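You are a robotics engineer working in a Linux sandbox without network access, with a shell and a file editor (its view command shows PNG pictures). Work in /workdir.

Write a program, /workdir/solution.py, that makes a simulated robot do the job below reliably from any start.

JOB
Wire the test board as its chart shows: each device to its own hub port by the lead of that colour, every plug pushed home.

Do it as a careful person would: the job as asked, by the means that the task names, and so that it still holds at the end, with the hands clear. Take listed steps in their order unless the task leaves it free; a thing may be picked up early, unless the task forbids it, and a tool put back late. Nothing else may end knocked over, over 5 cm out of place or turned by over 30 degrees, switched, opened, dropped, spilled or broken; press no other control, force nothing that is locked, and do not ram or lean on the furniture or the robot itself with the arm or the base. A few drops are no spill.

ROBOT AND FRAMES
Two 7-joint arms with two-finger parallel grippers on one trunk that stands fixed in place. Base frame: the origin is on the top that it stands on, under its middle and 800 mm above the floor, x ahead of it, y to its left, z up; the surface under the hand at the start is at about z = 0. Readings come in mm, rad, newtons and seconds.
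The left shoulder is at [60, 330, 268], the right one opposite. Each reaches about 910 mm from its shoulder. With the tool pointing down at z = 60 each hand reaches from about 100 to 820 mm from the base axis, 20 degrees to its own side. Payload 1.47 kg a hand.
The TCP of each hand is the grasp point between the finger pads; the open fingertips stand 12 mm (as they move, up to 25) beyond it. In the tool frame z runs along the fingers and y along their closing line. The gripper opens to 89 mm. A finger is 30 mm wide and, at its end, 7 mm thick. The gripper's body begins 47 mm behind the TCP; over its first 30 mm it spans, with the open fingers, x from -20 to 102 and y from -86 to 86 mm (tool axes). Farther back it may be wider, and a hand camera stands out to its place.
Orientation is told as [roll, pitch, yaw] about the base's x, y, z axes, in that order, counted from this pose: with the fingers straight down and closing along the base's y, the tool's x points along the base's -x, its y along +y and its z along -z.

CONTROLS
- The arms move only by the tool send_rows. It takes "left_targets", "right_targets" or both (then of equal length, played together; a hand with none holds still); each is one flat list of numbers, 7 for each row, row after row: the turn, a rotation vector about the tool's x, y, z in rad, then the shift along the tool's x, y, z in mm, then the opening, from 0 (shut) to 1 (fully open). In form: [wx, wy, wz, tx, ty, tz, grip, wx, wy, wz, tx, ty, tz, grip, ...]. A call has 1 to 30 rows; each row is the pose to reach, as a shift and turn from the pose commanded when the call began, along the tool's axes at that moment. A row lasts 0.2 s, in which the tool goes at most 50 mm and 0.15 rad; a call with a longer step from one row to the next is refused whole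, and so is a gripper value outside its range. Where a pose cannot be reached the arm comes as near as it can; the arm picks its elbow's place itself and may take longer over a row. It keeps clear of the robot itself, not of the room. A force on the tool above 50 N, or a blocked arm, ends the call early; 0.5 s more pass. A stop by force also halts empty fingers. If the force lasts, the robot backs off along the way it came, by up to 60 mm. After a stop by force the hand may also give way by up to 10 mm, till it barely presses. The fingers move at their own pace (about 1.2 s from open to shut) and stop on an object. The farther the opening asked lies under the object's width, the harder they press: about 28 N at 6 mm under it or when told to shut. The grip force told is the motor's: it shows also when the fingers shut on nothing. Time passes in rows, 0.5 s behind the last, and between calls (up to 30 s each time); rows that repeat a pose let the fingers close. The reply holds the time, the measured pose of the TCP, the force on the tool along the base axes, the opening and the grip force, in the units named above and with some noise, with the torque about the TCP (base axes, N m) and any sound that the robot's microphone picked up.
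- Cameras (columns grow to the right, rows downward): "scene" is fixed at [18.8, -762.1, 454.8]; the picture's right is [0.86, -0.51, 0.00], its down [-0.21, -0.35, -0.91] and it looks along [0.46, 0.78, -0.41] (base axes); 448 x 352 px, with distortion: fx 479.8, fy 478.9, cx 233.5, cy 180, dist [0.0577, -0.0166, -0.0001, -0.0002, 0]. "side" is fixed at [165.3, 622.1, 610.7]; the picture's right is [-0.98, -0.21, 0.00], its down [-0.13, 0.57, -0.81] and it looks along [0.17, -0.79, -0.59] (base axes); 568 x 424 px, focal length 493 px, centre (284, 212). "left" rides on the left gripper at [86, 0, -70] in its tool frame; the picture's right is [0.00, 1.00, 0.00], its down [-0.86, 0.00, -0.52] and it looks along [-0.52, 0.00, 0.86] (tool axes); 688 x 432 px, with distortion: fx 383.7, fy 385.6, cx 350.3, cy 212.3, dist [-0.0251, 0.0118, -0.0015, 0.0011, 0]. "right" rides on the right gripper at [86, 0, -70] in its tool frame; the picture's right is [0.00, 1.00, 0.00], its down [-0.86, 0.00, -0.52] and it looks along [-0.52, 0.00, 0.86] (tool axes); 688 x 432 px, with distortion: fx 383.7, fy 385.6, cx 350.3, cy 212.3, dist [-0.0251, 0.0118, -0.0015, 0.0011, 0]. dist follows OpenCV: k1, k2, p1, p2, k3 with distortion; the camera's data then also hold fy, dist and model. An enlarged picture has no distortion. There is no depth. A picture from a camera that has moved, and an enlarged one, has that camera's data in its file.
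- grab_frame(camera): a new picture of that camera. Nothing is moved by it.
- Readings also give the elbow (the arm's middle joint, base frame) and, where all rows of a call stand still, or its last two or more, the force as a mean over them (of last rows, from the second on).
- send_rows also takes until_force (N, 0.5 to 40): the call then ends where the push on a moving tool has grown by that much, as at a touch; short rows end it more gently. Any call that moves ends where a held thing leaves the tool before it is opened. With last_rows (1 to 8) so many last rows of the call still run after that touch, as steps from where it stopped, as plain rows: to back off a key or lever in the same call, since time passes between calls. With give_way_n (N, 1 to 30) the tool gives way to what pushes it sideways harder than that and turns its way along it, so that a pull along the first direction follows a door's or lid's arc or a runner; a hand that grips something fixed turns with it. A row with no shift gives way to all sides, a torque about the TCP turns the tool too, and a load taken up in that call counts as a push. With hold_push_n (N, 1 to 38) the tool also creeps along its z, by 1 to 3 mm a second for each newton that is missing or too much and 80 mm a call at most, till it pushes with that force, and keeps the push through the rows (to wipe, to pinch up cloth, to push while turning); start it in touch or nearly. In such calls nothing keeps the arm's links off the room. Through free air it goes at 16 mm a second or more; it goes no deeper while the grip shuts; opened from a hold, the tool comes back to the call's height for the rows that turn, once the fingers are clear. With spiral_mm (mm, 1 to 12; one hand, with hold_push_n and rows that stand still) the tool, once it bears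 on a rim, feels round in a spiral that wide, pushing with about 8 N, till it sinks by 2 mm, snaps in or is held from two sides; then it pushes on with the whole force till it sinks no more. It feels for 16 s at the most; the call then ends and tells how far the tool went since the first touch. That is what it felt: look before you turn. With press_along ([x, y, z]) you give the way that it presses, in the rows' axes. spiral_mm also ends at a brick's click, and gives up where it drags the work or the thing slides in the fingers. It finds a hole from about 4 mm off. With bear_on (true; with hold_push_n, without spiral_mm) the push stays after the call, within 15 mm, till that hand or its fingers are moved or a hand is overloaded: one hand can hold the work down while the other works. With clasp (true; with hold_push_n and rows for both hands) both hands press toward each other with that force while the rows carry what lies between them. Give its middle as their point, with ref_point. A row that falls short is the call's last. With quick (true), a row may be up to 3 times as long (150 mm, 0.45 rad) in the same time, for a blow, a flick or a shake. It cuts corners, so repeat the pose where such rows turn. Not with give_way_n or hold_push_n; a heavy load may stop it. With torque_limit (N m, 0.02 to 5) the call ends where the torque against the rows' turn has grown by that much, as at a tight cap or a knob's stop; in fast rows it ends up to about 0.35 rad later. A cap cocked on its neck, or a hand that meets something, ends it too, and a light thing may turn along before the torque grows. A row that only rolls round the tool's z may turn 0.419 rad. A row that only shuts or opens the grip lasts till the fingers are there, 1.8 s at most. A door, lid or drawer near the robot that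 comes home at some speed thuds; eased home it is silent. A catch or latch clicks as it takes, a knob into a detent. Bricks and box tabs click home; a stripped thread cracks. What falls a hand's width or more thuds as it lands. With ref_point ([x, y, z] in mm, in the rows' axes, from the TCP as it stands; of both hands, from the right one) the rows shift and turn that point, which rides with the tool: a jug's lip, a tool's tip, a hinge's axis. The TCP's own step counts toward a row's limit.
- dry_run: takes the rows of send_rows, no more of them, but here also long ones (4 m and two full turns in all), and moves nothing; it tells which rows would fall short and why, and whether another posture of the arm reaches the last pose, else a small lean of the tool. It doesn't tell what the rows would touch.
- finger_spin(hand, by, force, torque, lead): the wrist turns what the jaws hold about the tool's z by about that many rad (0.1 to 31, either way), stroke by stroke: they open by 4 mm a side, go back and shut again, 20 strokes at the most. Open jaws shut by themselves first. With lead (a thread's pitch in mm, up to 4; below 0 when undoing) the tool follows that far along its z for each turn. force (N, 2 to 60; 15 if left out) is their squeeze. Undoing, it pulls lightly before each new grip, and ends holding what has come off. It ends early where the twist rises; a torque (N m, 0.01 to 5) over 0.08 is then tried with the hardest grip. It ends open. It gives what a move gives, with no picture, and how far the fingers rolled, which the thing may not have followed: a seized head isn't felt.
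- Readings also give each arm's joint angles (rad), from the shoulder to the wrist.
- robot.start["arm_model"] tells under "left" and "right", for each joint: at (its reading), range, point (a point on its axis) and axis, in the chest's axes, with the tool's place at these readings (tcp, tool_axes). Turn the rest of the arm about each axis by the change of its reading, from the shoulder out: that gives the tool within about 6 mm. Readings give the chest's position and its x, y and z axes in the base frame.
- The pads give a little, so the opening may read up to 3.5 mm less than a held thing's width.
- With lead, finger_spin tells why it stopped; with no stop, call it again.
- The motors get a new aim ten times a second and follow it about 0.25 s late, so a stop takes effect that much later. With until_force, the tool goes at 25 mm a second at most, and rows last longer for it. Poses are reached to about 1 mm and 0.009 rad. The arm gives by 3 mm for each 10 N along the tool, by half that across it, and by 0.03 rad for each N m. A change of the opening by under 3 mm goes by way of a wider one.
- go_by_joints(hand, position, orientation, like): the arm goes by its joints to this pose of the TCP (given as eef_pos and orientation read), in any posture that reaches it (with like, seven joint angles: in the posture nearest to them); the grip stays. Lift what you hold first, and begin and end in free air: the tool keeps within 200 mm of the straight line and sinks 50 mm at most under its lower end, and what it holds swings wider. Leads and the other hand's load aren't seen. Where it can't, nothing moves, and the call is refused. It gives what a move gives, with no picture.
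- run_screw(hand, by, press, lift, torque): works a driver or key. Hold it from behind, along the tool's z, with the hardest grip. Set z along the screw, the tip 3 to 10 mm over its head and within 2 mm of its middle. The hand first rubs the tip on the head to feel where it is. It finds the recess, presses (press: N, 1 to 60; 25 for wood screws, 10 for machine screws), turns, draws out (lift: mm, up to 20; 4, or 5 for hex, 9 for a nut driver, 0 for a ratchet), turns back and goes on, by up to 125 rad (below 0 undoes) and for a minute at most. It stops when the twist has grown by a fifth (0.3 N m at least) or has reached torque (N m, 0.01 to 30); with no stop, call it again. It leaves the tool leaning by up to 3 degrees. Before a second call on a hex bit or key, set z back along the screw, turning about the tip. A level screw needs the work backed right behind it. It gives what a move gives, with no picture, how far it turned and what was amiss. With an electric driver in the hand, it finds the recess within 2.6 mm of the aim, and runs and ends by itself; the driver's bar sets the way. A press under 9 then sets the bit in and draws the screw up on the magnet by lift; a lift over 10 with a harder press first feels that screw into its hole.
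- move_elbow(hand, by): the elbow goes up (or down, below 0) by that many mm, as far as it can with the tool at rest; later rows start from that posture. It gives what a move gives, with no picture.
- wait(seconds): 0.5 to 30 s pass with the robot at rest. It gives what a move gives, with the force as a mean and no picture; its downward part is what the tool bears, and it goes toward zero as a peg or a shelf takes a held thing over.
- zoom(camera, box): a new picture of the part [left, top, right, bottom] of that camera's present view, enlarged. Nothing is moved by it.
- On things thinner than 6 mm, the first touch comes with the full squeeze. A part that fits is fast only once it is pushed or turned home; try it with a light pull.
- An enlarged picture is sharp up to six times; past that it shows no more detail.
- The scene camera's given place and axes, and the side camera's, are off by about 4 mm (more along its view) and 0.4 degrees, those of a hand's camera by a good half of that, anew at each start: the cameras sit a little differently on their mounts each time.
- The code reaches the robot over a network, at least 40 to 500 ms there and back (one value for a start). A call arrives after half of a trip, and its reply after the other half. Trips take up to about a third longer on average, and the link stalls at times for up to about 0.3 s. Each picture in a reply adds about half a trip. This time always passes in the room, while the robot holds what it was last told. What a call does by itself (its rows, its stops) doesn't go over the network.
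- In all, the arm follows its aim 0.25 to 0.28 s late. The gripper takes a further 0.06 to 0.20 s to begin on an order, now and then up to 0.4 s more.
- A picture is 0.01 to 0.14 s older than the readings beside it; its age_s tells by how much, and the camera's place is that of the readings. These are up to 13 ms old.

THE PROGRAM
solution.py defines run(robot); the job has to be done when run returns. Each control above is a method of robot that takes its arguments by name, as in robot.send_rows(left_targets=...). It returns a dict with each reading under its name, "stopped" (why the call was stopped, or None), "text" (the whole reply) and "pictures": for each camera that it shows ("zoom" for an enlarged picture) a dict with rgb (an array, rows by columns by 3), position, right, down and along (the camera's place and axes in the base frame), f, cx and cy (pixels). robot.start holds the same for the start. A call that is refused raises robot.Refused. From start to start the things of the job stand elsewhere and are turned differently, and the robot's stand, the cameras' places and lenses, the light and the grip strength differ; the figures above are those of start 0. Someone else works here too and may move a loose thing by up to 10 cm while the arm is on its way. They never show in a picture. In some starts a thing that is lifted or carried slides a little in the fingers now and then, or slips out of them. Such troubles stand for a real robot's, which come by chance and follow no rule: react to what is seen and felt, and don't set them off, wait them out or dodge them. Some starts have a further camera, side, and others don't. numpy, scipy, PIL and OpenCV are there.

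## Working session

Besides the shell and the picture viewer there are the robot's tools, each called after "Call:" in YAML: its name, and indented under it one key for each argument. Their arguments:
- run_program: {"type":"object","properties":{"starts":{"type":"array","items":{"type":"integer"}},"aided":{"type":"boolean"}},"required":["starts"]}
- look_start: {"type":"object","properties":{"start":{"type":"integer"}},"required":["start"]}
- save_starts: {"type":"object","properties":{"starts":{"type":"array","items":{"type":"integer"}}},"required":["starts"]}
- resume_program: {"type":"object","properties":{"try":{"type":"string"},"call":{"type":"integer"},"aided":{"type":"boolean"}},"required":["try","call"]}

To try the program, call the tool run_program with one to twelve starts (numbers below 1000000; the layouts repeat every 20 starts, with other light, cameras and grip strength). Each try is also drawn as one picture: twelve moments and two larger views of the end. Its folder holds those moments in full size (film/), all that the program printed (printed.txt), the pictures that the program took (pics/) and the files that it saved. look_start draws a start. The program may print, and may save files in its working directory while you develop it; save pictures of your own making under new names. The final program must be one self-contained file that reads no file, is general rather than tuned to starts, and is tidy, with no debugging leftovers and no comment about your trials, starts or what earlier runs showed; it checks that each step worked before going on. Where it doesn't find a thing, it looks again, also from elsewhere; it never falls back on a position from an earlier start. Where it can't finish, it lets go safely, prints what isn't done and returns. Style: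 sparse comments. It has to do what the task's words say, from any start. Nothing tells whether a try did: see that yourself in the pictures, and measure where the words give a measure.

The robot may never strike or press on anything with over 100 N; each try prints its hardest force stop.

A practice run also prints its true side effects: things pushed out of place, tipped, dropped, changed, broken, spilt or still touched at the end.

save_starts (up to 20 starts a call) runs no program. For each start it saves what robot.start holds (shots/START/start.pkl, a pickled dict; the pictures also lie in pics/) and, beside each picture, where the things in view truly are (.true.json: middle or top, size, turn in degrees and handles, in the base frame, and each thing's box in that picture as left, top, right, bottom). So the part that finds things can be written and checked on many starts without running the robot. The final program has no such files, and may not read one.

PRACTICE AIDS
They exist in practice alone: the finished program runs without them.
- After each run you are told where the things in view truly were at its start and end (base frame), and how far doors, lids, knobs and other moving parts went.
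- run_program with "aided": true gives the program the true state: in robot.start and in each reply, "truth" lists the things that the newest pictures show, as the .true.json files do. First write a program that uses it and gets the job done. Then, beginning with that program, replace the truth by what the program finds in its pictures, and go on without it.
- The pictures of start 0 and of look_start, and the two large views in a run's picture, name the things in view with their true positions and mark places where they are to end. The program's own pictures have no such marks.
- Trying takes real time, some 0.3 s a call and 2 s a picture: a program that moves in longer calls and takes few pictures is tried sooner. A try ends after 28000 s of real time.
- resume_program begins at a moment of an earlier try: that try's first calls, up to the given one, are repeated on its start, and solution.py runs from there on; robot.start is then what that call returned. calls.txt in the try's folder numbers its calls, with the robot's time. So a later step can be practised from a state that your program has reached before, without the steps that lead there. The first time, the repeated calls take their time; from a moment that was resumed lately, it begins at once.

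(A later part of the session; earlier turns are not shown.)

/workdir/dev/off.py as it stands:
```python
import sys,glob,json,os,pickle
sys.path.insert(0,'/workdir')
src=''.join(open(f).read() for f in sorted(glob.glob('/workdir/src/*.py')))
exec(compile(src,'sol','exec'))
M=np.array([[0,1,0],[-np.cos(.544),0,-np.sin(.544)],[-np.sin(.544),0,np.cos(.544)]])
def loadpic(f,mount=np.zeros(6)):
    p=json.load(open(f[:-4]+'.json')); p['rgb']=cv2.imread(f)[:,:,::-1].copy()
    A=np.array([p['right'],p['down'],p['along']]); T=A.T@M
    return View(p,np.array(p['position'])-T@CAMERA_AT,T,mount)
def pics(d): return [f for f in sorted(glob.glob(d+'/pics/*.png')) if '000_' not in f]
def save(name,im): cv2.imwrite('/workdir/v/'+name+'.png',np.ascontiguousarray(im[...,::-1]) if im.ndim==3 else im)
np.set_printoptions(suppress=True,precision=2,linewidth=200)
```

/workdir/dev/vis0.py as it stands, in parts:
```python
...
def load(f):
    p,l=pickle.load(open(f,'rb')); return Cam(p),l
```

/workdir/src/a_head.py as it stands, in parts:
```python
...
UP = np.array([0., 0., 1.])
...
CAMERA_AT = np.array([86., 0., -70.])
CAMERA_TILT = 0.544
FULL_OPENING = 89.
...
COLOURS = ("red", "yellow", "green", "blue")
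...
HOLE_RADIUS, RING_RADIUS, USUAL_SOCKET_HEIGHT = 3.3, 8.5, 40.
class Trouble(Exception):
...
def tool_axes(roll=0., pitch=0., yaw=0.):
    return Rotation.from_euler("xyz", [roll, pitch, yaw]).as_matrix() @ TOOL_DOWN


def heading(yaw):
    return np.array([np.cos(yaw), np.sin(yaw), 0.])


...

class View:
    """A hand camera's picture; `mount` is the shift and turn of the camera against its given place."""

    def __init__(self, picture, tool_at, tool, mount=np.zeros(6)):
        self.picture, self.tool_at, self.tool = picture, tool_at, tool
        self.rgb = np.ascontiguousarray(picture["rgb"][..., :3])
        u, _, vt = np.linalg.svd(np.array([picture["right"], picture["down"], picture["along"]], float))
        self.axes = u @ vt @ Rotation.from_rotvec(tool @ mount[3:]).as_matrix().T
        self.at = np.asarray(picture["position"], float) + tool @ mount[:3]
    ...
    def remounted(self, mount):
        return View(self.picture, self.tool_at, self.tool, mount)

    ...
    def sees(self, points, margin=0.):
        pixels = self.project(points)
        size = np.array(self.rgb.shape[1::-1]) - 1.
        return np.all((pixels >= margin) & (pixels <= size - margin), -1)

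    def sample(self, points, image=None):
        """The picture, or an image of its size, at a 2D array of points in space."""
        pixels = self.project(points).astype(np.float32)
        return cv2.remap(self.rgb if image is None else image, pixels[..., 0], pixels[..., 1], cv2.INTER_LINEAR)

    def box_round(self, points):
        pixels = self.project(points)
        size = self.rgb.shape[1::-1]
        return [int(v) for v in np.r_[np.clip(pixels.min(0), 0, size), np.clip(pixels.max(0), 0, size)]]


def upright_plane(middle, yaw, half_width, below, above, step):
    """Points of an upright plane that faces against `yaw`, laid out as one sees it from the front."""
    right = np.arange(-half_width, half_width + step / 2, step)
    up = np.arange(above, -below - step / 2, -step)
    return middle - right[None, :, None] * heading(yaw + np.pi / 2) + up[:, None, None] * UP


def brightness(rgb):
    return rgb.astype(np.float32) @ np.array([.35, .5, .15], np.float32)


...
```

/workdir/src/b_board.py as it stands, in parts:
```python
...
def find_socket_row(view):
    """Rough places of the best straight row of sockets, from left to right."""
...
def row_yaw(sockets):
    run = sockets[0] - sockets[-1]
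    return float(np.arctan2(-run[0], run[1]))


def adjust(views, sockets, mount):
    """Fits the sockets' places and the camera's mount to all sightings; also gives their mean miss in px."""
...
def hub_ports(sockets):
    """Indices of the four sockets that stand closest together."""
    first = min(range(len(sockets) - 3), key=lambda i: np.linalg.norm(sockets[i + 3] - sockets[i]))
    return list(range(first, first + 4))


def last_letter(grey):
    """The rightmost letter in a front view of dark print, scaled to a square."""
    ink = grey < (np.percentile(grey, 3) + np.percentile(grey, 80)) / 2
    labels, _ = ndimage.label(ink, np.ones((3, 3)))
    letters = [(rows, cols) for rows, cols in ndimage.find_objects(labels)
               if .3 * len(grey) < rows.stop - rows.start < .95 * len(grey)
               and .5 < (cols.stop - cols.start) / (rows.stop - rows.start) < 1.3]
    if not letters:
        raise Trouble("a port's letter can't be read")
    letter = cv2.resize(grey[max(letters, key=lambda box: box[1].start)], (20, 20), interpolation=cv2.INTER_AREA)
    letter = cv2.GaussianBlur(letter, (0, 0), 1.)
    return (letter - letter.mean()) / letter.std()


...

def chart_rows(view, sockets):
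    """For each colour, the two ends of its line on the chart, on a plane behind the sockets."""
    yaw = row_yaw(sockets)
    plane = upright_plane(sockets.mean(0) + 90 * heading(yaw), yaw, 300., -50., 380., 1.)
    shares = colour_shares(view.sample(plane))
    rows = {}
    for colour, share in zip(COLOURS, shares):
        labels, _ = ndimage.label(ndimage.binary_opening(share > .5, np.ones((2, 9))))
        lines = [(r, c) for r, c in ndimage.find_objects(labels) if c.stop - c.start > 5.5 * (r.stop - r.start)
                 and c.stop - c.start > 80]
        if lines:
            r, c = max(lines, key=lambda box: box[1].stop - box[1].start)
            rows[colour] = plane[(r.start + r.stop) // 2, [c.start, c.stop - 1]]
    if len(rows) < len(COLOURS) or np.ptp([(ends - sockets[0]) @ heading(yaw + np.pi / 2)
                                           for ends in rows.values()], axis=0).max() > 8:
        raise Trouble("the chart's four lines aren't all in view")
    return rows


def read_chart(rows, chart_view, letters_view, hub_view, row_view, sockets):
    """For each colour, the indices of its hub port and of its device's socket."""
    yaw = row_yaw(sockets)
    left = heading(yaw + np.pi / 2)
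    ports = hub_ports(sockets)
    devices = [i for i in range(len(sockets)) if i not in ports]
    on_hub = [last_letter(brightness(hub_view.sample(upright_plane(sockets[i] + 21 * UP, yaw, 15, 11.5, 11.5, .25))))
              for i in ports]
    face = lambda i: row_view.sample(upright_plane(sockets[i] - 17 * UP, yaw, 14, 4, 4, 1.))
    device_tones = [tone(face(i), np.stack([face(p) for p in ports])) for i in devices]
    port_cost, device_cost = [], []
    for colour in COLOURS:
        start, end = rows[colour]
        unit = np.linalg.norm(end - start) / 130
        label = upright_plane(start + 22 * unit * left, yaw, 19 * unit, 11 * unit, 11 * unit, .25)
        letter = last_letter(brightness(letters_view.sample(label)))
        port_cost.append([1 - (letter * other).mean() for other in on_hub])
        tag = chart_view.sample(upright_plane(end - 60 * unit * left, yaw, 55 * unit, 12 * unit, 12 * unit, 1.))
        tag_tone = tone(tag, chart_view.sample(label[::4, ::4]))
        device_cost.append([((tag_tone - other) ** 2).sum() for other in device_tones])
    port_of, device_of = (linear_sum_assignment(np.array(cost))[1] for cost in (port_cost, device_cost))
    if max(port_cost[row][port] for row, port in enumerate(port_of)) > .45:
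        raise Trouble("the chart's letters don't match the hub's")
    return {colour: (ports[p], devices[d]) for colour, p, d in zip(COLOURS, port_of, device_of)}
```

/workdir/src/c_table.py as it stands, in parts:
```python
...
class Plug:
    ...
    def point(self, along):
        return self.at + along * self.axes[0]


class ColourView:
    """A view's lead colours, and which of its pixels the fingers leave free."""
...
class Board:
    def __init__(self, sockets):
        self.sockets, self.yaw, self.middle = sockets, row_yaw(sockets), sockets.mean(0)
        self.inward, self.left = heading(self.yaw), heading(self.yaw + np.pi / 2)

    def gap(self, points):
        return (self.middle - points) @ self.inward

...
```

View /workdir/v/a.png

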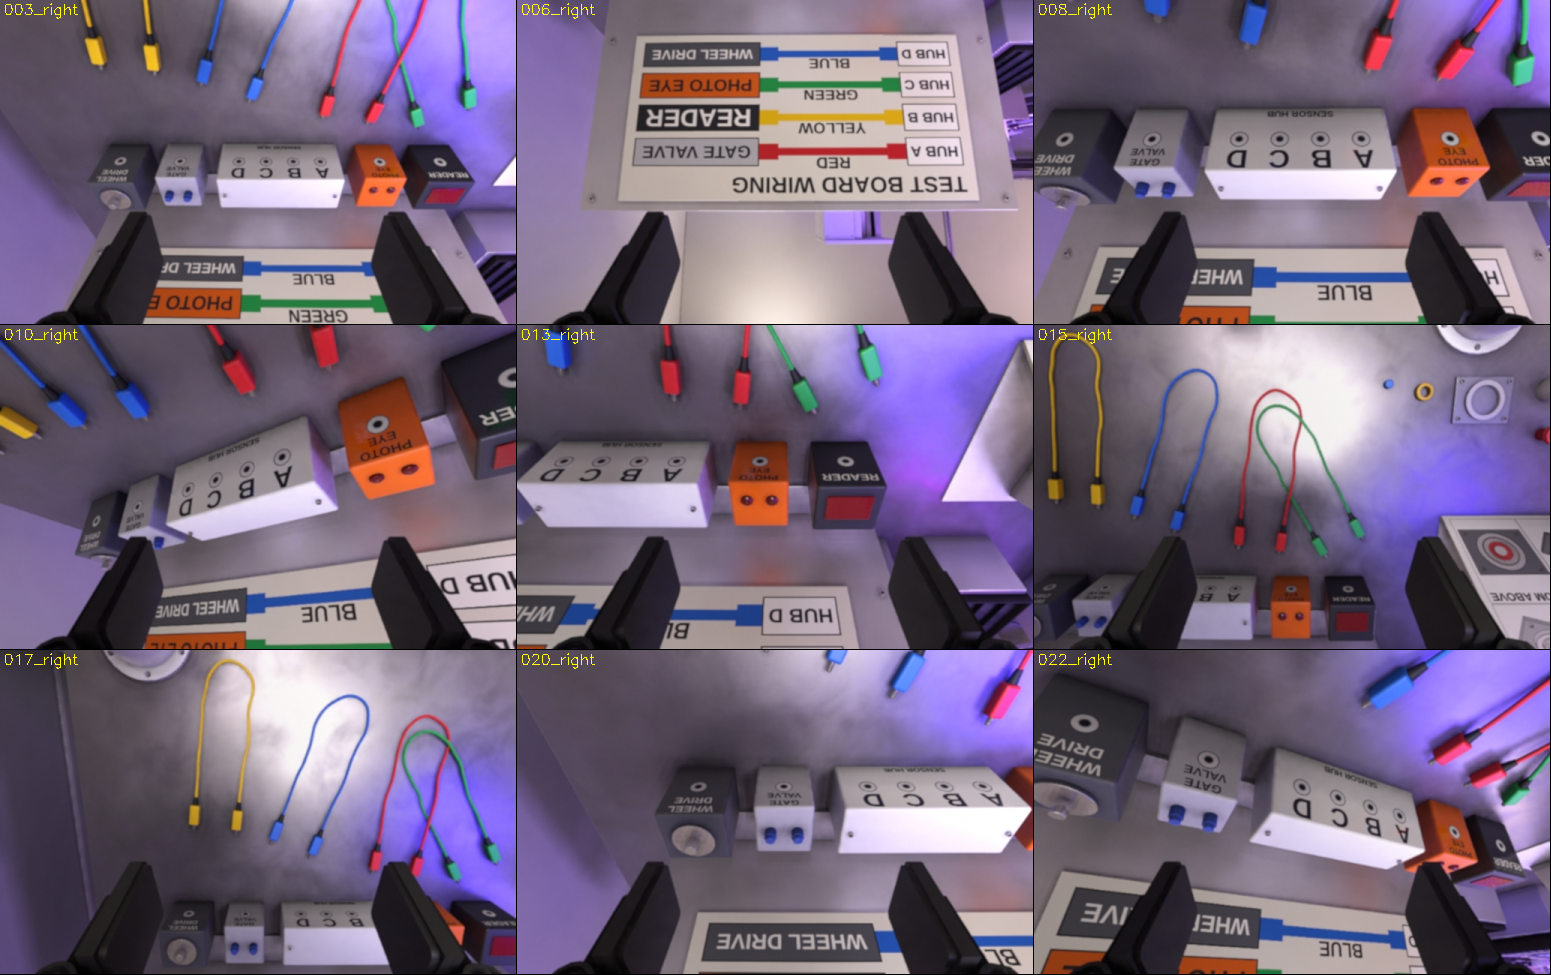

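```bash
cd /workdir && ls runs/004_start0/pics | grep png | tr '\n' ' '; cat dev/e3.py; cat runs/004_start0/calls.txt | head -20; tail -c 1500 runs/004_start0/printed.txt
```

```text
000_left.png 000_right.png 000_scene.png 000_side.png 004_right.png 045_zoom.png 074_right.png 094_right.png 113_right.png 131_right.png 150_right.png 168_right.png 186_right.png 204_right.png S=dict(reader=165,photo=80,A=-3,B=-41,C=-79,D=-117,gate=-200,wheel=-285)
def things(a):
    t=a.truth
    return t['things'] if isinstance(t,dict) else t
def run(robot):
    l=Arm(robot,'left'); a=Arm(robot,'right')
    l.move([300,420,420],rot())
    done=[]
    for k,(col,which,s) in enumerate([('green',1,'photo'),('green',0,'C'),('red',1,'A'),('red',0,'gate'),('yellow',1,'B'),('yellow',0,'reader'),('blue',1,'D'),('blue',0,'wheel')]):
        a.move([270,-50,330],rot(0,.3,0),g=1,quiet=True)
        a.snap()
        P=[t for t in things(a) if t['name']==col+' plug' and t['centre'][2]<30]
        P.sort(key=lambda t:t['centre'][1]); t=P[-1] if which else P[0]
        print('==',col,s,t)
        yaw=np.radians(t['yaw']+90); c=np.array(t['centre']); u=np.array([np.cos(yaw),np.sin(yaw),0]); R=rot(0,0,yaw)
        a.move(c+[0,0,120],R,g=.3)
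        g=c-4*u; g[2]=30
        a.move(g+[0,0,20],R)
        a.move(g,R,until_force=6,step=5)
        a.move(g=0)
        zz=a.pose()[0][2]-c[2]
        a.move(g+[0,0,70],R)
        tgt=np.array([405,S[s],40+zz])
        a.move(tgt+[0,0,45],rot())
        a.move(tgt); a.move(tgt+[8,0,0],step=4); a.move(tgt+[16,0,0],step=4)
        if k==0:
            for x in np.arange(423,446,1.):
                r=a.move([x,tgt[1],tgt[2]],hold=2)
                if r['right_wrist_force'][0]<-28: break
            a.snap(box=[250,220,450,380])
            for x in np.arange(x-1,420,-1.5):
                r=a.move([x,tgt[1],tgt[2]],hold=2)
        if k%2==0:
            a.move(tgt+[45,0,0],step=2,until_force=25)
            a.move(hold=3)
        else:
            r=a.move(hold=3,hold_push_n=22,spiral_mm=4,press_along=[-1,0,0])
            a.move(hold=3)
        print(a.pose()[0])
        a.move(g=.27)
        a.move(a.p+[-3,0,0]); a.move(a.p+[0,0,70])
    a.move([270,-50,330],rot(0,.3,0),g=1,quiet=True)
    a.snap()
1 3.5 s send_rows
2 5.9 s send_rows
3 6.1 s grab_frame
4 9.3 s send_rows
5 10.7 s send_rows
6 12.2 s send_rows
7 13.8 s send_rows
8 15.7 s send_rows
9 17.4 s send_rows
10 18.7 s send_rows
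11 19.9 s send_rows
12 21.0 s send_rows
13 22.4 s send_rows
14 23.8 s send_rows
15 25.1 s send_rows
16 26.5 s send_rows
17 27.8 s send_rows
18 29.2 s send_rows
19 30.5 s send_rows
20 31.9 s send_rows
 0.2 -0.9] [3. 1. 2.] F [-0.1, 0.0, 0.1] w 26.1 t 247.2 
[ 338.3 -153.6   50. ] err [ 0.3 -0.9 -1. ] [1. 2. 2.] F [-0.5, 0.2, -0.5] w 26.1 t 248.3 
[ 338.3 -153.6   30. ] err [ 0.7 -0.3 -0.5] [ 4. -1.  4.] F [-0.2, -0.4, 0.1] w 26.1 t 249.9 
[ 338.3 -153.6   30. ] err [ 0.8 -0.3 -0.4] [ 4. -1.  2.] F [0.01, 0.04, -0.01] w 14.0 t 251.5 
[ 338.3 -153.6  100. ] err [-0.5 -1.6 -1.5] [ 4. -1.  2.] F [-0.7, -0.1, -0.3] w 14.0 t 252.6 
[ 405.  -285.   107.6] err [-1.1 -2.2 -0.9] [ 7. -0. -4.] F [-0.2, -0.6, -0.9] w 14.0 t 254.2 
[ 405.  -285.    62.6] err [ 0.3 -0.7 -1. ] [ 7. -2. -4.] F [-0.7, -0.2, -0.8] w 14.0 t 255.3 
[ 413.  -285.    62.6] err [-0.9 -0.5 -0.9] [ 5. -0. -5.] F [0.4, -0.2, -0.5] w 14.0 t 256.5 
[ 421.  -285.    62.6] err [-1.  -1.  -1.1] [ 7. -0. -5.] F [-1.1, 0.0, 0.1] w 14.0 t 257.6 
[ 421.  -285.    62.6] err [15.3 -0.4  1. ] [10. 42.  1.] F [-8.67, 0.46, 3.14] w 14.0 t 261.3 ['the right tool went since the first touch: [7.4, -0.2, 1.0]', 'heard: snap', 'stopped in row 4 (right hand): it sank and bears again, or is held from two sides; the commanded pose is now the measured one']
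[ 436.3 -285.4   63.6] err [0. 0. 0.] [-0.  1.  1.] F [-0.91, 0.32, 0.27] w 14.0 t 262.8 
[ 436.3 -285.4   63.6]
[ 436.3 -285.4   63.6] err [0. 0. 0.] [ 0. -0.  1.] F [-0.16, 0.11, -0.09] w 24.4 t 264.2 
[ 433.3 -285.4   63.6] err [0.6 0.1 0.1] [ 0. -0.  1.] F [0.5, -0.6, 0.1] w 24.4 t 265.1 
[ 433.3 -285.4  133.6] err [-1.5 -0.8 -0.6] [ 1. -2.  1.] F [0.0, 0.1, -0.1] w 24.4 t 266.3 
```

View /workdir/runs/004_start0/film.png

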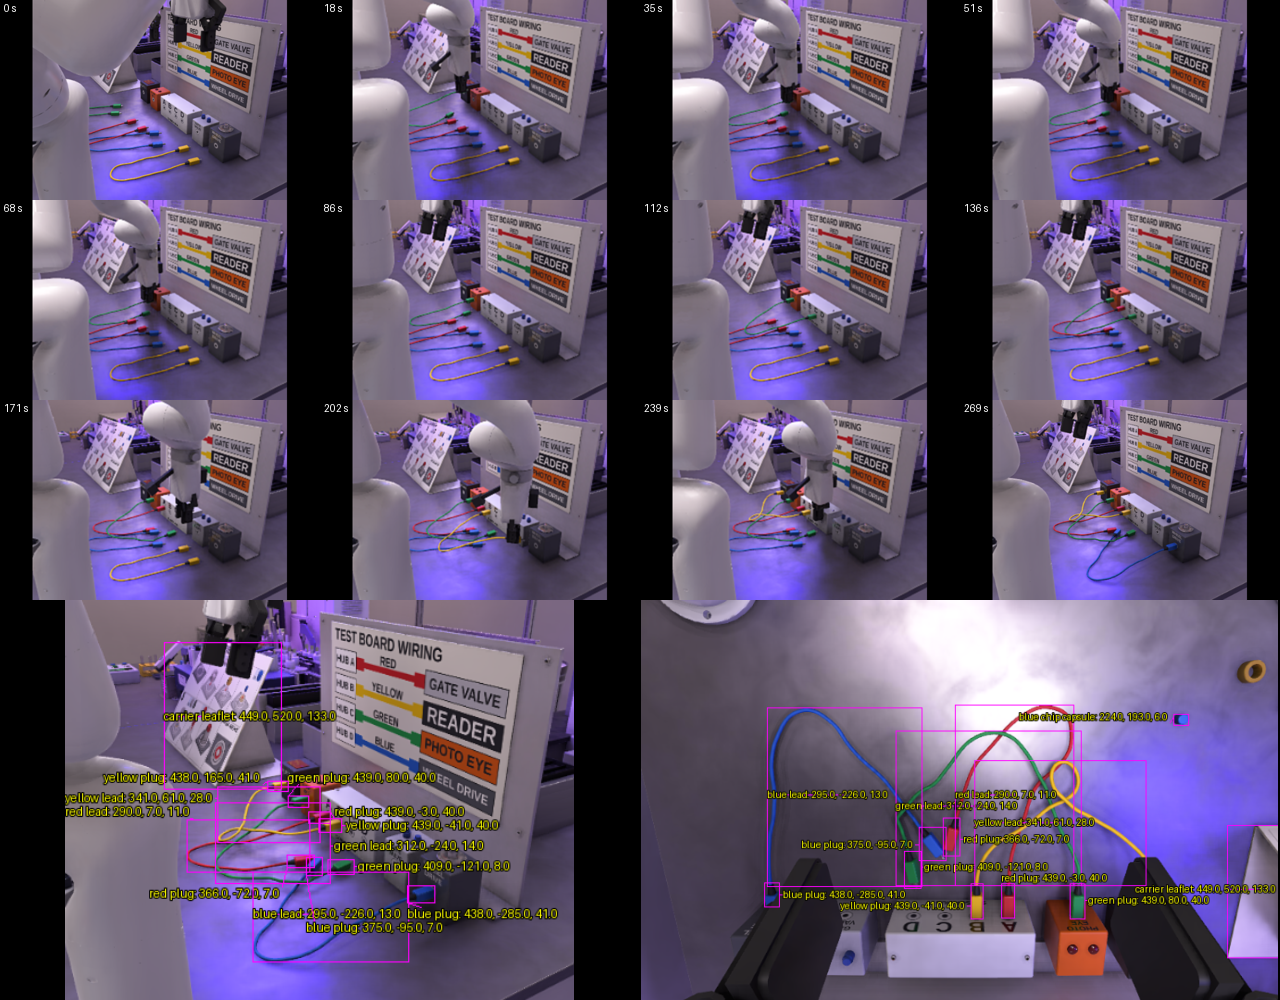

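```bash
cd /workdir && cat > dev/t5.py <<'EOF'
exec(open('dev/off.py').read())
rowsim=[]
for d in sorted(glob.glob('runs/005_*')):
    i=int(d.split('start')[1])
    if i in(14,16): continue
    S,m=pickle.load(open(d+'/cal.pkl','rb')); V=[loadpic(f,m) for f in pics(d)]
    yaw=row_yaw(S); left=heading(yaw+np.pi/2)
    ims=[V[k].sample(upright_plane(S[j]+22*UP,yaw,38,30,30,.5)) for j,k in((0,4),(1,4),(6,7),(7,7))]
    rows=chart_rows(V[1],S)
    tags=[]
    for c in COLOURS:
        start,end=rows[c]; unit=np.linalg.norm(end-start)/130
        tags.append(cv2.resize(V[1].sample(upright_plane(end-66*unit*left,yaw,75*unit,18*unit,18*unit,.5)),(240,60)))
    t=np.vstack([np.hstack(tags[:2]),np.hstack(tags[2:])])
    rowsim.append(np.hstack([i[:120] for i in ims]+[t]))
save('a',np.vstack(rowsim))
EOF
python3 dev/t5.py
```

```text
(no output)
```

View /workdir/v/a.png

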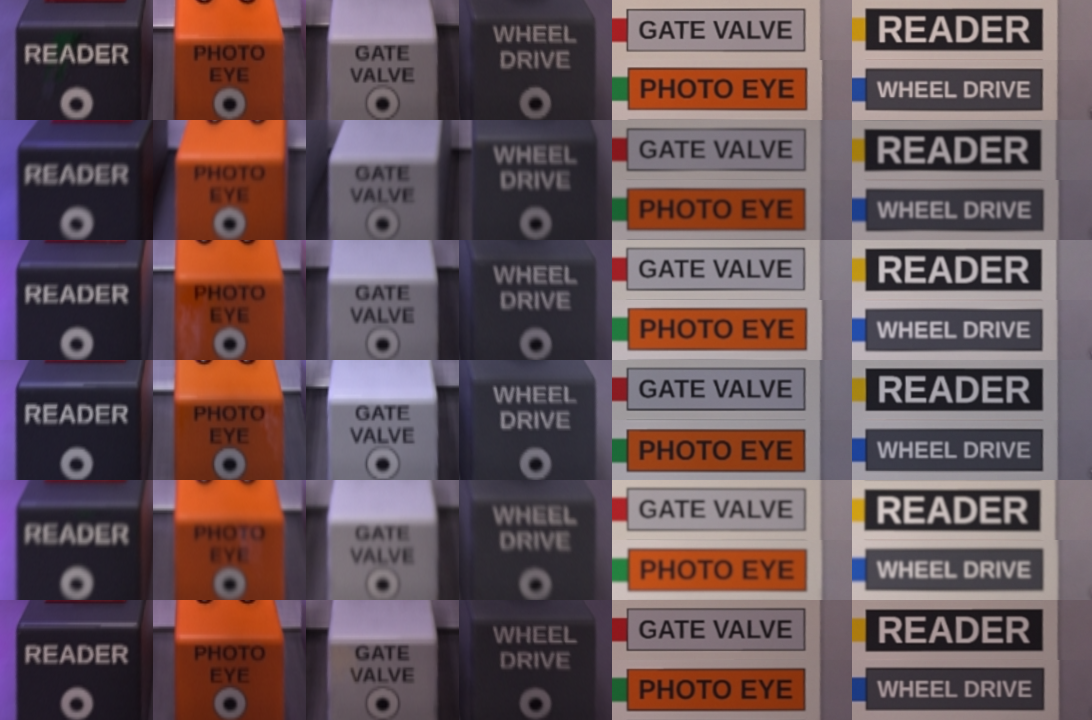

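```bash
cd /workdir && python3 - <<'EOF'
s=open('src/b_board.py').read()
a=s.index('def last_letter'); b=s.index('def chart_rows')
s=s[:a]+'''def words(grey):
    """The words of a line of print, each with a narrow margin and with the height of its letters."""
    contrast = abs(grey - np.median(grey[[0, -1]]))
    ink = contrast > np.percentile(contrast, 97) / 2
    rows = np.nonzero(ink.mean(1) > .08)[0]
    if len(rows) < 8:
        raise Trouble("a label of the chart can't be read")
    height, margin = np.ptp(rows) + 1, (np.ptp(rows) + 1) // 5
    cols = np.nonzero(ink[rows].any(0))[0]
    runs = np.split(cols, np.nonzero(np.diff(cols) > .33 * height)[0] + 1)
    padded = np.pad(grey, margin, constant_values=np.median(grey[[0, -1]]))
    return [(padded[rows[0]:rows[-1] + 2 * margin + 1, run[0]:run[-1] + 2 * margin + 1], height)
            for run in runs if np.ptp(run) > .5 * height]


def print_likeness(wanted, face):
    """How well all the wanted words are found on a face, in letters of one size."""
    best = 0.
    for size in np.geomspace(10, 40, 36):
        scaled = [cv2.resize(word, None, fx=size / height, fy=size / height, interpolation=cv2.INTER_AREA)
                  for word, height in wanted]
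        if scaled and all(np.less(word.shape, face.shape).all() for word in scaled):
            best = max(best, np.mean([cv2.matchTemplate(face, word, cv2.TM_CCOEFF_NORMED).max() for word in scaled]))
    return best


'''+s[b:]
a=s.index('def read_chart')
s=s[:a]+'''def read_chart(chart_view, face_views, sockets):
    """For each colour, the indices of its hub port and of its device's socket."""
    rows, yaw = chart_rows(chart_view, sockets), row_yaw(sockets)
    left = heading(yaw + np.pi / 2)
    ports = hub_ports(sockets)
    devices = [i for i in range(len(sockets)) if i not in ports]

    def face(i):
        plane = upright_plane(sockets[i], yaw, 18 if i in ports else 34, -7, 42, .5)
        views = [view for view in face_views if view.sees(plane[::20, ::20]).all()] or face_views
        return brightness(max(views, key=lambda view: view.detail(sockets[i], yaw)).sample(plane))

    faces = [face(i) for i in range(len(sockets))]
    port_scores, device_scores = [], []
    for start, end in (rows[colour] for colour in COLOURS):
        unit = np.linalg.norm(end - start) / 130
        port, device = (words(brightness(chart_view.sample(upright_plane(middle, yaw, half * unit, 9.5 * unit, 9.5 * unit, .25))))
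                        for middle, half in ((start + 25 * unit * left, 22), (end - 56 * unit * left, 52)))
        port_scores.append([print_likeness(port[-1:], faces[i]) for i in ports])
        device_scores.append([print_likeness(device, faces[i]) for i in devices])
    choices = []
    for scores in map(np.array, (port_scores, device_scores)):
        chosen = linear_sum_assignment(-scores)
        if scores[chosen].min() < .55:
            raise Trouble("the chart's labels don't match those of the board")
        choices.append(chosen[1])
    DEBUG(port_scores, device_scores)
    return {colour: (ports[port], devices[device]) for colour, port, device in zip(COLOURS, *choices)}
'''
open('src/b_board.py','w').write(s)
s=open('src/a_head.py').read()
s=s.replace('''    def box_round(self''','''    def detail(self, point, yaw):
        """Pixels to the square mm on an upright face at that point."""
        way = point - self.at
        return self.focal.prod() * (way @ heading(yaw)) / np.linalg.norm(way) ** 3

    def box_round(self''')
open('src/a_head.py','w').write(s)
EOF
cat > dev/t6.py <<'EOF'
exec(open('dev/off.py').read())
import time
def DEBUG(a,b): print(np.hstack([a,b]))
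for d in sorted(glob.glob('runs/005_*')):
    i=int(d.split('start')[1])
    if i in(14,16): continue
    S,m=pickle.load(open(d+'/cal.pkl','rb')); V=[loadpic(f,m) for f in pics(d)]
    t=time.time(); print(i,read_chart(V[1],[V[k] for k in (0,2,3,4,7,8)],S),time.time()-t)
EOF
python3 dev/t6.py
```

```text
[[0.93 0.63 0.63 0.63 0.38 0.5  0.96 0.33]
 [0.6  0.93 0.74 0.81 0.91 0.42 0.42 0.42]
 [0.52 0.71 0.94 0.77 0.39 0.93 0.56 0.38]
 [0.58 0.79 0.76 0.94 0.52 0.47 0.45 0.94]]
1 {'red': (2, 6), 'yellow': (3, 0), 'green': (4, 1), 'blue': (5, 7)} 1.3216426372528076
[[0.92 0.67 0.64 0.67 0.42 0.49 0.91 0.36]
 [0.62 0.92 0.73 0.8  0.86 0.45 0.42 0.43]
 [0.53 0.71 0.93 0.76 0.41 0.85 0.56 0.4 ]
 [0.59 0.79 0.77 0.93 0.6  0.53 0.49 0.95]]
13 {'red': (2, 6), 'yellow': (3, 0), 'green': (4, 1), 'blue': (5, 7)} 1.2925050258636475
[[0.93 0.65 0.62 0.64 0.41 0.51 0.94 0.33]
 [0.6  0.93 0.74 0.82 0.89 0.45 0.43 0.4 ]
 [0.53 0.71 0.95 0.77 0.4  0.95 0.56 0.38]
 [0.6  0.78 0.76 0.94 0.58 0.52 0.48 0.94]]
17 {'red': (2, 6), 'yellow': (3, 0), 'green': (4, 1), 'blue': (5, 7)} 0.9763879776000977
[[0.93 0.63 0.6  0.62 0.39 0.5  0.92 0.33]
 [0.58 0.94 0.73 0.81 0.91 0.43 0.44 0.42]
 [0.52 0.71 0.95 0.76 0.39 0.92 0.55 0.37]
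 [0.58 0.79 0.77 0.94 0.55 0.49 0.46 0.94]]
3 {'red': (2, 6), 'yellow': (3, 0), 'green': (4, 1), 'blue': (5, 7)} 0.8766677379608154
[[0.92 0.7  0.66 0.69 0.44 0.52 0.92 0.36]
 [0.63 0.91 0.73 0.82 0.86 0.49 0.46 0.39]
 [0.55 0.73 0.92 0.76 0.44 0.93 0.58 0.41]
 [0.6  0.77 0.75 0.92 0.61 0.58 0.55 0.94]]
5 {'red': (2, 6), 'yellow': (3, 0), 'green': (4, 1), 'blue': (5, 7)} 0.8949601650238037
[[0.93 0.63 0.61 0.62 0.39 0.48 0.92 0.36]
 [0.6  0.94 0.74 0.82 0.87 0.42 0.41 0.38]
 [0.53 0.7  0.94 0.77 0.39 0.95 0.56 0.39]
 [0.58 0.77 0.76 0.94 0.56 0.48 0.47 0.94]]
9 {'red': (2, 6), 'yellow': (3, 0), 'green': (4, 1), 'blue': (5, 7)} 0.8264191150665283
```

```bash
cd /workdir && python3 - <<'EOF'
import pickle,numpy as np
np.set_printoptions(suppress=True,precision=2,linewidth=200)
for i in range(20):
    s=pickle.load(open(f'shots/{i}/start.pkl','rb'))
    print(i,s['left_eef_pos'],s['left_orientation'],s['right_eef_pos'],s['right_orientation'],np.array(s['right_joint angles']),list(s['pictures']), s['right_grip_width'])
print([k for k in s]); print(s['arm_model']['right'])
EOF
grep -h -i "short\|stopped" runs/00[2-5]*/printed.txt | grep -v DRY | cut -c1-420 | sort | uniq | head -12; grep -h DRY runs/005*/printed.txt | grep -v "every row" | head -5 | cut -c1-600
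```

```text
0 [451.1, 104.2, 280.1] [0.0, 0.0, 0.0] [355.0, -297.0, 340.0] [0.0, 0.0, 0.0] [ 1.24 -0.92 -0.67  2.23 -0.52  1.7  -2.42] ['scene', 'right', 'left', 'side'] 88.9
1 [382.1, 85.6, 320.6] [0.0, 0.0, 0.0] [340.0, -194.9, 370.2] [0.0, 0.0, -0.002] [ 1.09 -0.63 -0.43  2.13 -0.25  1.6  -2.41] ['scene', 'right', 'left', 'side'] 88.8
2 [385.8, 66.8, 360.9] [0.0, 0.0, 0.0] [381.2, -262.1, 346.3] [0.0, 0.0, 0.0] [ 1.29 -0.77 -0.71  2.15 -0.47  1.62 -2.43] ['scene', 'right', 'left', 'side'] 89.0
3 [374.2, 115.5, 367.6] [0.0, 0.0, 0.0] [393.7, -243.3, 314.0] [0.0, 0.0, -0.002] [ 1.31 -0.71 -0.76  2.2  -0.47  1.5  -2.42] ['scene', 'right', 'left', 'side'] 89.0
4 [381.4, 88.7, 288.6] [0.0, 0.0, 0.0] [367.1, -282.2, 309.5] [-0.002, -0.002, -0.002] [ 1.24 -0.87 -0.72  2.29 -0.53  1.58 -2.42] ['scene', 'right', 'left', 'side'] 88.9
5 [385.4, 70.0, 343.0] [0.0, 0.0, 0.0] [332.2, -207.4, 349.4] [0.0, 0.0, 0.0] [ 1.07 -0.69 -0.43  2.22 -0.27  1.56 -2.41] ['scene', 'right', 'left', 'side'] 88.8
6 [379.9, 95.0, 290.1] [0.0, 0.0, 0.0] [357.6, -293.6, 330.0] [0.0, 0.0, 0.0] [ 1.22 -0.9  -0.68  2.25 -0.51  1.65 -2.44] ['scene', 'right', 'left', 'side'] 88.6
7 [382.0, 85.1, 289.6] [0.0, 0.0, 0.0] [382.4, -260.5, 330.7] [0.0, 0.0, -0.002] [ 1.27 -0.76 -0.72  2.19 -0.47  1.57 -2.44] ['scene', 'right', 'left', 'side'] 88.8
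8 [389.5, 39.0, 334.4] [0.0, 0.0, 0.0] [340.4, -193.3, 339.6] [0.0, 0.0, 0.0] [ 1.07 -0.64 -0.43  2.23 -0.26  1.51 -2.41] ['scene', 'right', 'left', 'side'] 88.6
9 [384.8, 72.3, 311.7] [0.0, 0.0, 0.0] [403.5, -299.7, 281.1] [0.0, 0.0, 0.0] [ 1.13 -0.71 -0.79  2.29 -0.49  1.41 -2.58] ['scene', 'right', 'left', 'side'] 88.7
10 [375.7, 109.9, 350.4] [0.0, 0.0, 0.0] [339.7, -195.1, 351.6] [0.0, 0.0, 0.0] [ 1.09 -0.65 -0.44  2.19 -0.26  1.55 -2.4 ] ['scene', 'right', 'left', 'side'] 88.6
11 [454.9, 84.5, 270.1] [0.0, 0.0, 0.0] [390.2, -249.0, 281.9] [0.0, 0.0, 0.0] [ 1.29 -0.74 -0.79  2.3  -0.5   1.43 -2.41] ['scene', 'right', 'left', 'side'] 88.8
12 [378.0, 102.6, 326.0] [0.0, 0.0, 0.0] [373.6, -273.3, 316.3] [-0.002, -0.002, -0.002] [ 1.25 -0.83 -0.72  2.26 -0.5   1.57 -2.42] ['scene', 'right', 'left', 'side'] 88.7
13 [361.1, 151.3, 316.3] [0.0, 0.0, 0.0] [420.1, -194.2, 284.9] [0.0, 0.0, 0.0] [ 1.41 -0.53 -0.85  2.18 -0.4   1.35 -2.42] ['scene', 'right', 'left', 'side'] 88.9
14 [316.3, -49.4, 377.5] [0.0, 0.0, 0.0] [351.9, -535.6, 342.1] [0.0, 0.0, 0.0] [-0.94 -0.43  0.26  2.11  0.1   1.44  2.42] ['scene', 'right', 'left', 'side'] 88.8
15 [380.5, 92.6, 342.3] [0.0, 0.0, 0.0] [384.3, -257.4, 335.9] [0.0, 0.0, 0.0] [ 1.29 -0.75 -0.72  2.17 -0.47  1.58 -2.43] ['scene', 'right', 'left', 'side'] 88.6
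16 [494.7, 4.7, 334.0] [0.0, 0.0, 0.0] [391.3, -421.3, 295.9] [0.0, 0.0, 0.0] [-0.97 -0.56  0.55  2.28  0.29  1.36  2.59] ['scene', 'right', 'left', 'side'] 88.7
17 [384.4, 74.6, 349.6] [0.0, 0.0, 0.0] [423.3, -331.9, 299.7] [0.0, 0.0, -0.001] [ 1.09 -0.66 -0.83  2.19 -0.47  1.44 -2.7 ] ['scene', 'right', 'left', 'side'] 89.1
18 [376.1, 109.1, 358.6] [0.0, 0.0, 0.0] [395.8, -240.0, 277.6] [0.0, 0.0, 0.0] [ 1.31 -0.71 -0.81  2.29 -0.49  1.4  -2.41] ['scene', 'right', 'left', 'side'] 88.9
19 [367.7, 135.0, 370.9] [0.0, 0.0, 0.0] [337.9, -198.2, 365.1] [0.0, 0.0, 0.0] [ 1.1  -0.65 -0.43  2.15 -0.26  1.59 -2.4 ] ['scene', 'right', 'left', 'side'] 88.6
['stopped', 'text', 't', 'left_eef_pos', 'left_orientation', 'left_wrist_force', 'left_moment', 'left_grip_width', 'left_finger_force', 'left_joint angles', 'left_elbow', 'right_eef_pos', 'right_orientation', 'right_wrist_force', 'right_moment', 'right_grip_width', 'right_finger_force', 'right_joint angles', 'right_elbow', 'chest position', 'chest axes', 'pictures', 'arm_model']
{'at': [1.09764, -0.64891, -0.43494, 2.15321, -0.25726, 1.59052, -2.40332], 'range': [[-3.05433, 3.05433], [-2.02458, 2.05949], [-3.05433, 3.05433], [-0.05236, 3.15905], [-3.05433, 3.05433], [-1.65806, 3.10669], [-3.05433, 3.05433]], 'point': [[60.0, -330.0, 0.0], [60.0, -330.0, 0.0], [-20.7, -487.6, 233.5], [16.3, -463.9, 262.3], [281.8, -249.1, 343.8], [281.8, -249.1, 343.8], [338.0, -198.0, 246.8]], 'axis': [[0.0, 0.0, 1.0], [-0.8901, 0.4557, 0.0], [-0.2754, -0.5379, 0.7967], [-0.6543, 0.7121, 0.2546], [0.7397, 0.6727, 0.0194], [-0.6728, 0.7398, 0.0003], [-0.0004, 0.0, -1.0]], 'slides': [False, False, False, False, False, False, False], 'tcp': [337.9, -198.0, 97.0], 'tool_axes': [[-1.0, 0.0003, 0.0004], [0.0003, 1.0, 0.0], [-0.0004, 0.0, -1.0]]}
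[ 421.  -200.    72.1] err [19.  -0.4  6.6] [-5. 33.  0.] F [-9.3, -0.22, 2.26] w 3.1 t 160.7 ['the right tool went since the first touch: [5.9, -0.3, 6.1]', 'stopped in row 4 (right hand): it sank and bears again, or is held from two sides; the commanded pose is now the measured one']
[ 421.  -285.    62.6] err [15.3 -0.4  1. ] [10. 42.  1.] F [-8.67, 0.46, 3.14] w 14.0 t 261.3 ['the right tool went since the first touch: [7.4, -0.2, 1.0]', 'heard: snap', 'stopped in row 4 (right hand): it sank and bears again, or is held from two sides; the commanded pose is now the measured one']
[ 450. -117.   72.] err [-10.   -0.3   0. ] [-5.  4. -2.] F [-0.5, 0.7, 0.4] w 0.0 t 237.3 ["stopped in row 15 (right hand): the force on the tool changed by as much as was asked; the commanded pose now lies on the row's line, as far along as the tool got"]
[353.  -62.7  30. ] err [ 1.2 -0.1  9.2] [ 4. -7. -2.] F [-0.4, -0.6, -0.3] w 27.1 t 140.9 ["stopped in row 4 (right hand): the force on the tool changed by as much as was asked; the commanded pose now lies on the row's line, as far along as the tool got"]
[363.3 -85.4  30. ] err [-0.4  1.   9.3] [3. 1. 2.] F [-0.3, -0.6, 0.0] w 26.8 t 225.6 ["stopped in row 5 (right hand): the force on the tool changed by as much as was asked; the commanded pose now lies on the row's line, as far along as the tool got"]
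[421.  -79.   62.3] err [15.4  0.4  1.3] [-22.  40.   2.] F [-8.94, -1.39, 2.51] w 13.9 t 103.6 ['the right tool went since the first touch: [7.5, 0.5, 1.0]', 'heard: snap', 'stopped in row 4 (right hand): it sank and bears again, or is held from two sides; the commanded pose is now the measured one']
[421.  165.   60.4] err [13.7  0.4  1.6] [-25.  56.  -4.] F [-8.48, -2.12, 1.17] w 13.9 t 212.6 ['the right tool went since the first touch: [6.8, 0.5, 1.3]', 'heard: snap', 'stopped in row 4 (right hand): it sank and bears again, or is held from two sides; the commanded pose is now the measured one']
[450.   -3.   63.1] err [-15.2  -0.1  -0.2] [-3. 10.  3.] F [-1.5, 0.2, -0.5] w 13.8 t 128.4 ['heard: snap', "stopped in row 14 (right hand): the force on the tool changed by as much as was asked; the commanded pose now lies on the row's line, as far along as the tool got"]
[450.   80.   64.2] err [-14.6   0.1  -0.1] [-7.  7. -2.] F [-0.1, -1.0, 0.4] w 14.0 t 78.0 ['heard: snap', "stopped in row 14 (right hand): the force on the tool changed by as much as was asked; the commanded pose now lies on the row's line, as far along as the tool got"]
[450.  -41.   63.1] err [-15.    0.    0.1] [-9.  5.  5.] F [-0.1, 0.0, -0.3] w 13.9 t 186.6 ['heard: snap', "stopped in row 13 (right hand): the force on the tool changed by as much as was asked; the commanded pose now lies on the row's line, as far along as the tool got"]
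move right [ 400. -245.   10.] -> [399.5, -244.5, 25.3] [-0.002, -0.003, 0.0] F [0.8, 0.6, 0.5] w 13.7 0.2 t 18.9 stopped in row 14 (right hand): the force on the tool changed by as much as was asked; the commanded pose now lies on the row's line, as far along as the tool got []
move right [ 430. -245.   10.] -> [430.5, -244.5, 24.9] [-0.002, -0.003, -0.002] F [0.2, -0.5, 1.0] w 30.8 0.0 t 26.3 stopped in row 14 (right hand): the force on the tool changed by as much as was asked; the commanded pose now lies on the row's line, as far along as the tool got []
DRY 260 -420 40 right hand would fall short: row 2, 3 (row 2: joint 2, 7 at its end (1 is at the shoulder); short by 1.0 mm and 0.07 rad; another posture of the arm reaches the last pose) 
DRY 260 -420 60 right hand would fall short: row 2, 3 (row 2: joint 2, 7 at its end (1 is at the shoulder); short by 2.0 mm and 0.419 rad; another posture of the arm reaches the last pose) 
DRY 260 -420 90 right hand would fall short: row 1, 2, 3 (row 1: joint 2, 7 at its end (1 is at the shoulder); short by 41.0 mm and 0.087 rad; another posture of the arm reaches the last pose) 
DRY 260 -340 60 right hand would fall short: row 2, 3 (row 2: joint 2, 7 at its end (1 is at the shoulder); short by 1.0 mm and 0.052 rad; another posture of the arm reaches the last pose) 
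DRY 260 -340 90 right hand would fall short: row 2, 3 (row 2: joint 2, 7 at its end (1 is at the shoulder); short by 1.0 mm and 0.593 rad; another posture of the arm reaches the last pose) 
```

```bash
cd /workdir && sed -i 's/scores\[chosen\].min() < .55/scores[chosen].min() < .68/; /DEBUG(port_scores/d' src/b_board.py && cat > src/d_hand.py <<'EOF'


class Hand:
    """One arm. Rows count from the commanded pose, which is tracked here and drawn toward the measured one."""

    def __init__(self, robot, side):
        self.robot, self.side, self.reading = robot, side, robot.start
        self.aim, self.aim_axes, self.opening = self.at, self.axes, min(self.width, FULL_OPENING)
        self.mount = np.zeros(6)

    @property
    def at(self):
        return np.array(self.reading[self.side + "_eef_pos"], float)

    @property
    def axes(self):
        return tool_axes(*self.reading[self.side + "_orientation"])

    @property
    def width(self):
        return float(self.reading[self.side + "_grip_width"])

    @property
    def force(self):
        return np.array(self.reading[self.side + "_wrist_force"], float)

    def heard(self, sound):
        return any(line.startswith("heard") and sound in line for line in self.reading["text"].splitlines())

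    def trust_reading(self, share=1.):
        self.aim = self.aim + share * (self.at - self.aim)
        self.aim_axes = self.aim_axes @ Rotation.from_rotvec(share * turn(self.aim_axes, self.axes)).as_matrix()

    def targets(self, poses):
        rows = [np.r_[turn(self.aim_axes, axes), (at - self.aim) @ self.aim_axes, self.opening / FULL_OPENING]
                for at, axes in poses]
        return {self.side + "_targets": np.concatenate(rows).tolist()}

    def steps(self, path, step, angle):
        poses, (at, axes) = [], (self.aim, self.aim_axes)
        for goal, goal_axes in path:
            rotation = turn(axes, goal_axes)
            count = int(max(1, np.ceil(np.linalg.norm(goal - at) / step), np.ceil(np.linalg.norm(rotation) / angle)))
            poses += [(at + share * (goal - at), axes @ Rotation.from_rotvec(share * rotation).as_matrix())
                      for share in np.arange(1, count + 1) / count]
            at, axes = poses[-1]
        return poses

    def reaches(self, path):
        return "fall short" not in self.robot.dry_run(**self.targets(self.steps(path, 400., .8)))["text"]

    def follow(self, path, step=45., rest=0, opening=None, **options):
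        """Goes through the poses of the path and tells whether it got to the end."""
        self.opening = self.opening if opening is None else opening
        poses = self.steps(path, step, .13)
        poses += poses[-1:] * rest
        for first in range(0, len(poses), 30):
            rows = poses[first:first + 30]
            self.reading = self.robot.send_rows(**self.targets(rows), **options)
            self.aim, self.aim_axes = rows[-1]
            DEBUG("move", self, options)
            if (self.reading["stopped"] or "hold_push_n" in options or np.linalg.norm(self.at - self.aim) > 6
                    or np.linalg.norm(turn(self.aim_axes, self.axes)) > .05):
                self.trust_reading()
                return False
        self.trust_reading(.5)
        return True

    def move(self, at, axes=None, **options):
        return self.follow([(np.asarray(at, float), self.aim_axes if axes is None else axes)], **options)

    def shift(self, by, **options):
        return self.move(self.aim + by, **options)

    def grip(self, opening):
        self.move(self.aim, opening=opening)

    def take_posture(self, joints):
        if abs(self.reading[self.side + "_joint angles"][-1] - joints[-1]) > np.pi:
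            self.reading = self.robot.go_by_joints(hand=self.side, position=self.at.tolist(), like=joints,
                                                   orientation=self.reading[self.side + "_orientation"])
            self.trust_reading()

    def picture(self, box=None):
        reply = self.robot.grab_frame(camera=self.side) if box is None else self.robot.zoom(camera=self.side, box=box)
        DEBUG("picture", self, reply)
        return View(reply["pictures"][self.side if box is None else "zoom"], self.at, self.axes, self.mount)

    def look(self, camera_at, target, lift=0.):
        """A picture from that place, with the target `lift` below its middle."""
        way = target - camera_at
        axes = tool_axes(0., CAMERA_TILT - np.arctan2(np.hypot(*way[:2]), -way[2]) - lift, np.arctan2(way[1], way[0]))
        self.move(camera_at - axes @ CAMERA_AT, axes, rest=2)
        return self.picture()
EOF
python3 - <<'EOF'
s=open('/workdir/src/a_head.py').read()
s=s.replace('''class View:''','''def turn(axes, goal_axes):
    return Rotation.from_matrix(axes.T @ goal_axes).as_rotvec()


class View:''')
open('/workdir/src/a_head.py','w').write(s)
s=open('/workdir/src/c_table.py').read()
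s=s.replace('''        self.sockets, self.yaw, self.middle = sockets, row_yaw(sockets), sockets.mean(0)
''','''        self.sockets, self.yaw = sockets, row_yaw(sockets)
        self.middle, self.half_length = (sockets[0] + sockets[-1]) / 2, np.linalg.norm(sockets[0] - sockets[-1]) / 2
''').replace('''    def gap(self''','''    def point(self, gap, side, z):
        """The point that far before the sockets, left of the row's middle and above the table."""
        return self.middle * [1, 1, 0] - gap * self.inward + side * self.left + z * UP

    def gap(self''')
open('/workdir/src/c_table.py','w').write(s)
EOF
cat > src/e_job.py <<'EOF'


LEFT_PARKED, RIGHT_HOME = np.array([300., 420., 420.]), np.array([300., -150., 390.])
RIGHT_POSTURE = [1.1, -.6, -.4, 2.1, -.25, 1.6, -2.3]


class Job:
    def __init__(self, robot):
        self.robot, self.hand = robot, Hand(robot, "right")
        self.board = self.chart = None

    def get_ready(self):
        left = Hand(self.robot, "left")
        left.follow([(np.r_[min(left.at[0], 380), left.at[1], 390], left.axes), (LEFT_PARKED, tool_axes())])
        self.hand.move(np.r_[RIGHT_HOME[0], np.clip(self.hand.at[1], -400, -150), RIGHT_HOME[2]], tool_axes())
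        self.hand.take_posture(RIGHT_POSTURE)

    def find_board(self):
        """Finds the sockets and calibrates the hand's camera on them; gives the views that it took."""
        hand = self.hand
        for x, y, z in ((180, -80, 330), (170, 30, 380), (200, -170, 390), (150, -60, 430)):
            views = [hand.look(np.array([x, y, z], float), np.array([x + 275, y, USUAL_SOCKET_HEIGHT]))]
            sockets = find_socket_row(views[0])
            if len(sockets) < 2 * len(COLOURS):
                continue
            board = Board(sockets)
            for gap, side, z, toward, lift in ((170, 150, 330, 130, -.12), (165, 160, 250, 160, .08), (185, 170, 190, 30, .08),
                                               (215, 0, 180, 0, .2), (185, -130, 190, -20, .08), (165, -130, 250, -150, .08),
                                               (165, -100, 330, -100, -.12)):
                views.append(hand.look(board.point(gap, side, z), board.point(0, toward, USUAL_SOCKET_HEIGHT), lift))
            for _ in range(2):
                sockets, mount, counts, miss = adjust(views, sockets, hand.mount)
                hand.mount = mount if miss < 1 else hand.mount
            DEBUG("board", sockets, mount, counts, miss)
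            if counts.min() >= 3 and miss < .5:
                self.board = Board(sockets)
                return [view.remounted(mount) for view in views]
        raise Trouble("the board's sockets weren't found")

    def learn_chart(self, face_views):
        board = self.board
        for gap, side, z in ((255, 0, 370), (290, 40, 390), (225, -30, 340), (255, 70, 330)):
            view = self.hand.look(board.point(gap, side, z), board.point(-95, side / 2, 240), .15)
            try:
                self.chart = read_chart(view, face_views, board.sockets)
                return
            except Trouble as trouble:
                reason = trouble
        raise reason

    def survey_looks(self):
        hand, board = self.hand, self.board
        stations = [(175, -170, .27), (235, 0, .15), (175, 170, .27)]
        looks = []
        for gap, side, pitch in stations[::1 if (hand.at - board.middle) @ board.left < 0 else -1]:
            hand.move(board.point(gap, side, 370), tool_axes(0., pitch, board.yaw), opening=FULL_OPENING, rest=1)
            looks.append(ColourView(hand.picture(), hand.width))
        return looks
EOF
cat > dev/dbg.py <<'EOF'


import time as _time, pickle as _pickle
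np.set_printoptions(suppress=True, precision=2, linewidth=220)
_LOG = open('log.txt', 'a', buffering=1) if __name__ != '__main__' else None
_STATE = {'truth': None, 'n': 0}
def LOG(*a):
    print(*a, file=_LOG)
def DEBUG(kind, *a):
    if kind == 'move':
        h, o = a; r = h.reading
        extra = [l for l in r['text'].split('\n') if not l.startswith(('left', 'right_', 'chest', 't:', 'truth'))]
        LOG('   mv', r['t'], h.side[0], h.aim.round(1), 'rpy', np.array(r[h.side + '_orientation']), 'err', (h.at - h.aim).round(1), (turn(h.aim_axes, h.axes) * 1000).round(),
            'F', h.force, 'w', h.width, o or '', [e[:110] for e in extra] or '')
    elif kind == 'picture':
        h, r = a; t = r.get('truth')
        _STATE['truth'] = t['things'] if isinstance(t, dict) else t
        _STATE['n'] += 1
        LOG('   pic', _STATE['n'], r.get('t'), np.array(h.reading['right_joint angles']), 'cpu %.1f' % _time.process_time())
        _pickle.dump(dict(at=h.at, axes=h.axes, mount=h.mount, width=h.width, truth=_STATE['truth']), open('pic%03d.pkl' % _STATE['n'], 'wb'))
    else:
        LOG(kind, *a)
EOF
cat > dev/build.py <<'EOF'
import sys,glob,re
# build.py final | dev [tail]
src=''.join(open(f).read() for f in sorted(glob.glob('/workdir/src/*.py')))
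if sys.argv[1]=='final':
    src=''.join(l for l in src.splitlines(True) if not l.strip().startswith('DEBUG('))
else:
    src+=open('/workdir/dev/dbg.py').read()
    for f in sys.argv[2:]: src+='\n\n'+open(f).read()
compile(src,'solution','exec')
open('/workdir/solution.py','w').write(src); print(len(src.splitlines()),'lines')
EOF
cat > dev/e5.py <<'EOF'
def run(robot):
    job=Job(robot); job.get_ready(); views=job.find_board(); job.learn_chart(views); print(job.chart)
    S=job.board.sockets; print(S.mean(0),job.board.yaw,S[:,1],job.hand.mount[:3],job.hand.mount[3:]*1000)
    _pickle.dump((S,job.hand.mount),open('cal.pkl','wb'))
    job.survey_looks()
    h=job.hand
    if abs(robot.start['right_eef_pos'][0]-355)<.3:
        h.move([300,-300,200],tool_axes(0,0,-2.1))
        p=robot.start['pictures']['scene']; q=np.array([p['right'],p['down'],p['along']])@(h.at+[0,0,30]-np.array(p['position'])); u,v=p['cx']+p['f']*q[0]/q[2],p['cy']+p['f']*q[1]/q[2]
        for o in (26,0):
            h.grip(o); robot.zoom(camera='scene',box=[int(u-65),int(v-50),int(u+65),int(v+60)]); print(h.at,h.width)
        h.move([300,-300,200],tool_axes(0,0,-.53))
        robot.zoom(camera='scene',box=[int(u-65),int(v-50),int(u+65),int(v+60)]); print(h.at,h.width)
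EOF
python3 dev/build.py dev dev/e5.py
```

```text
697 lines
```

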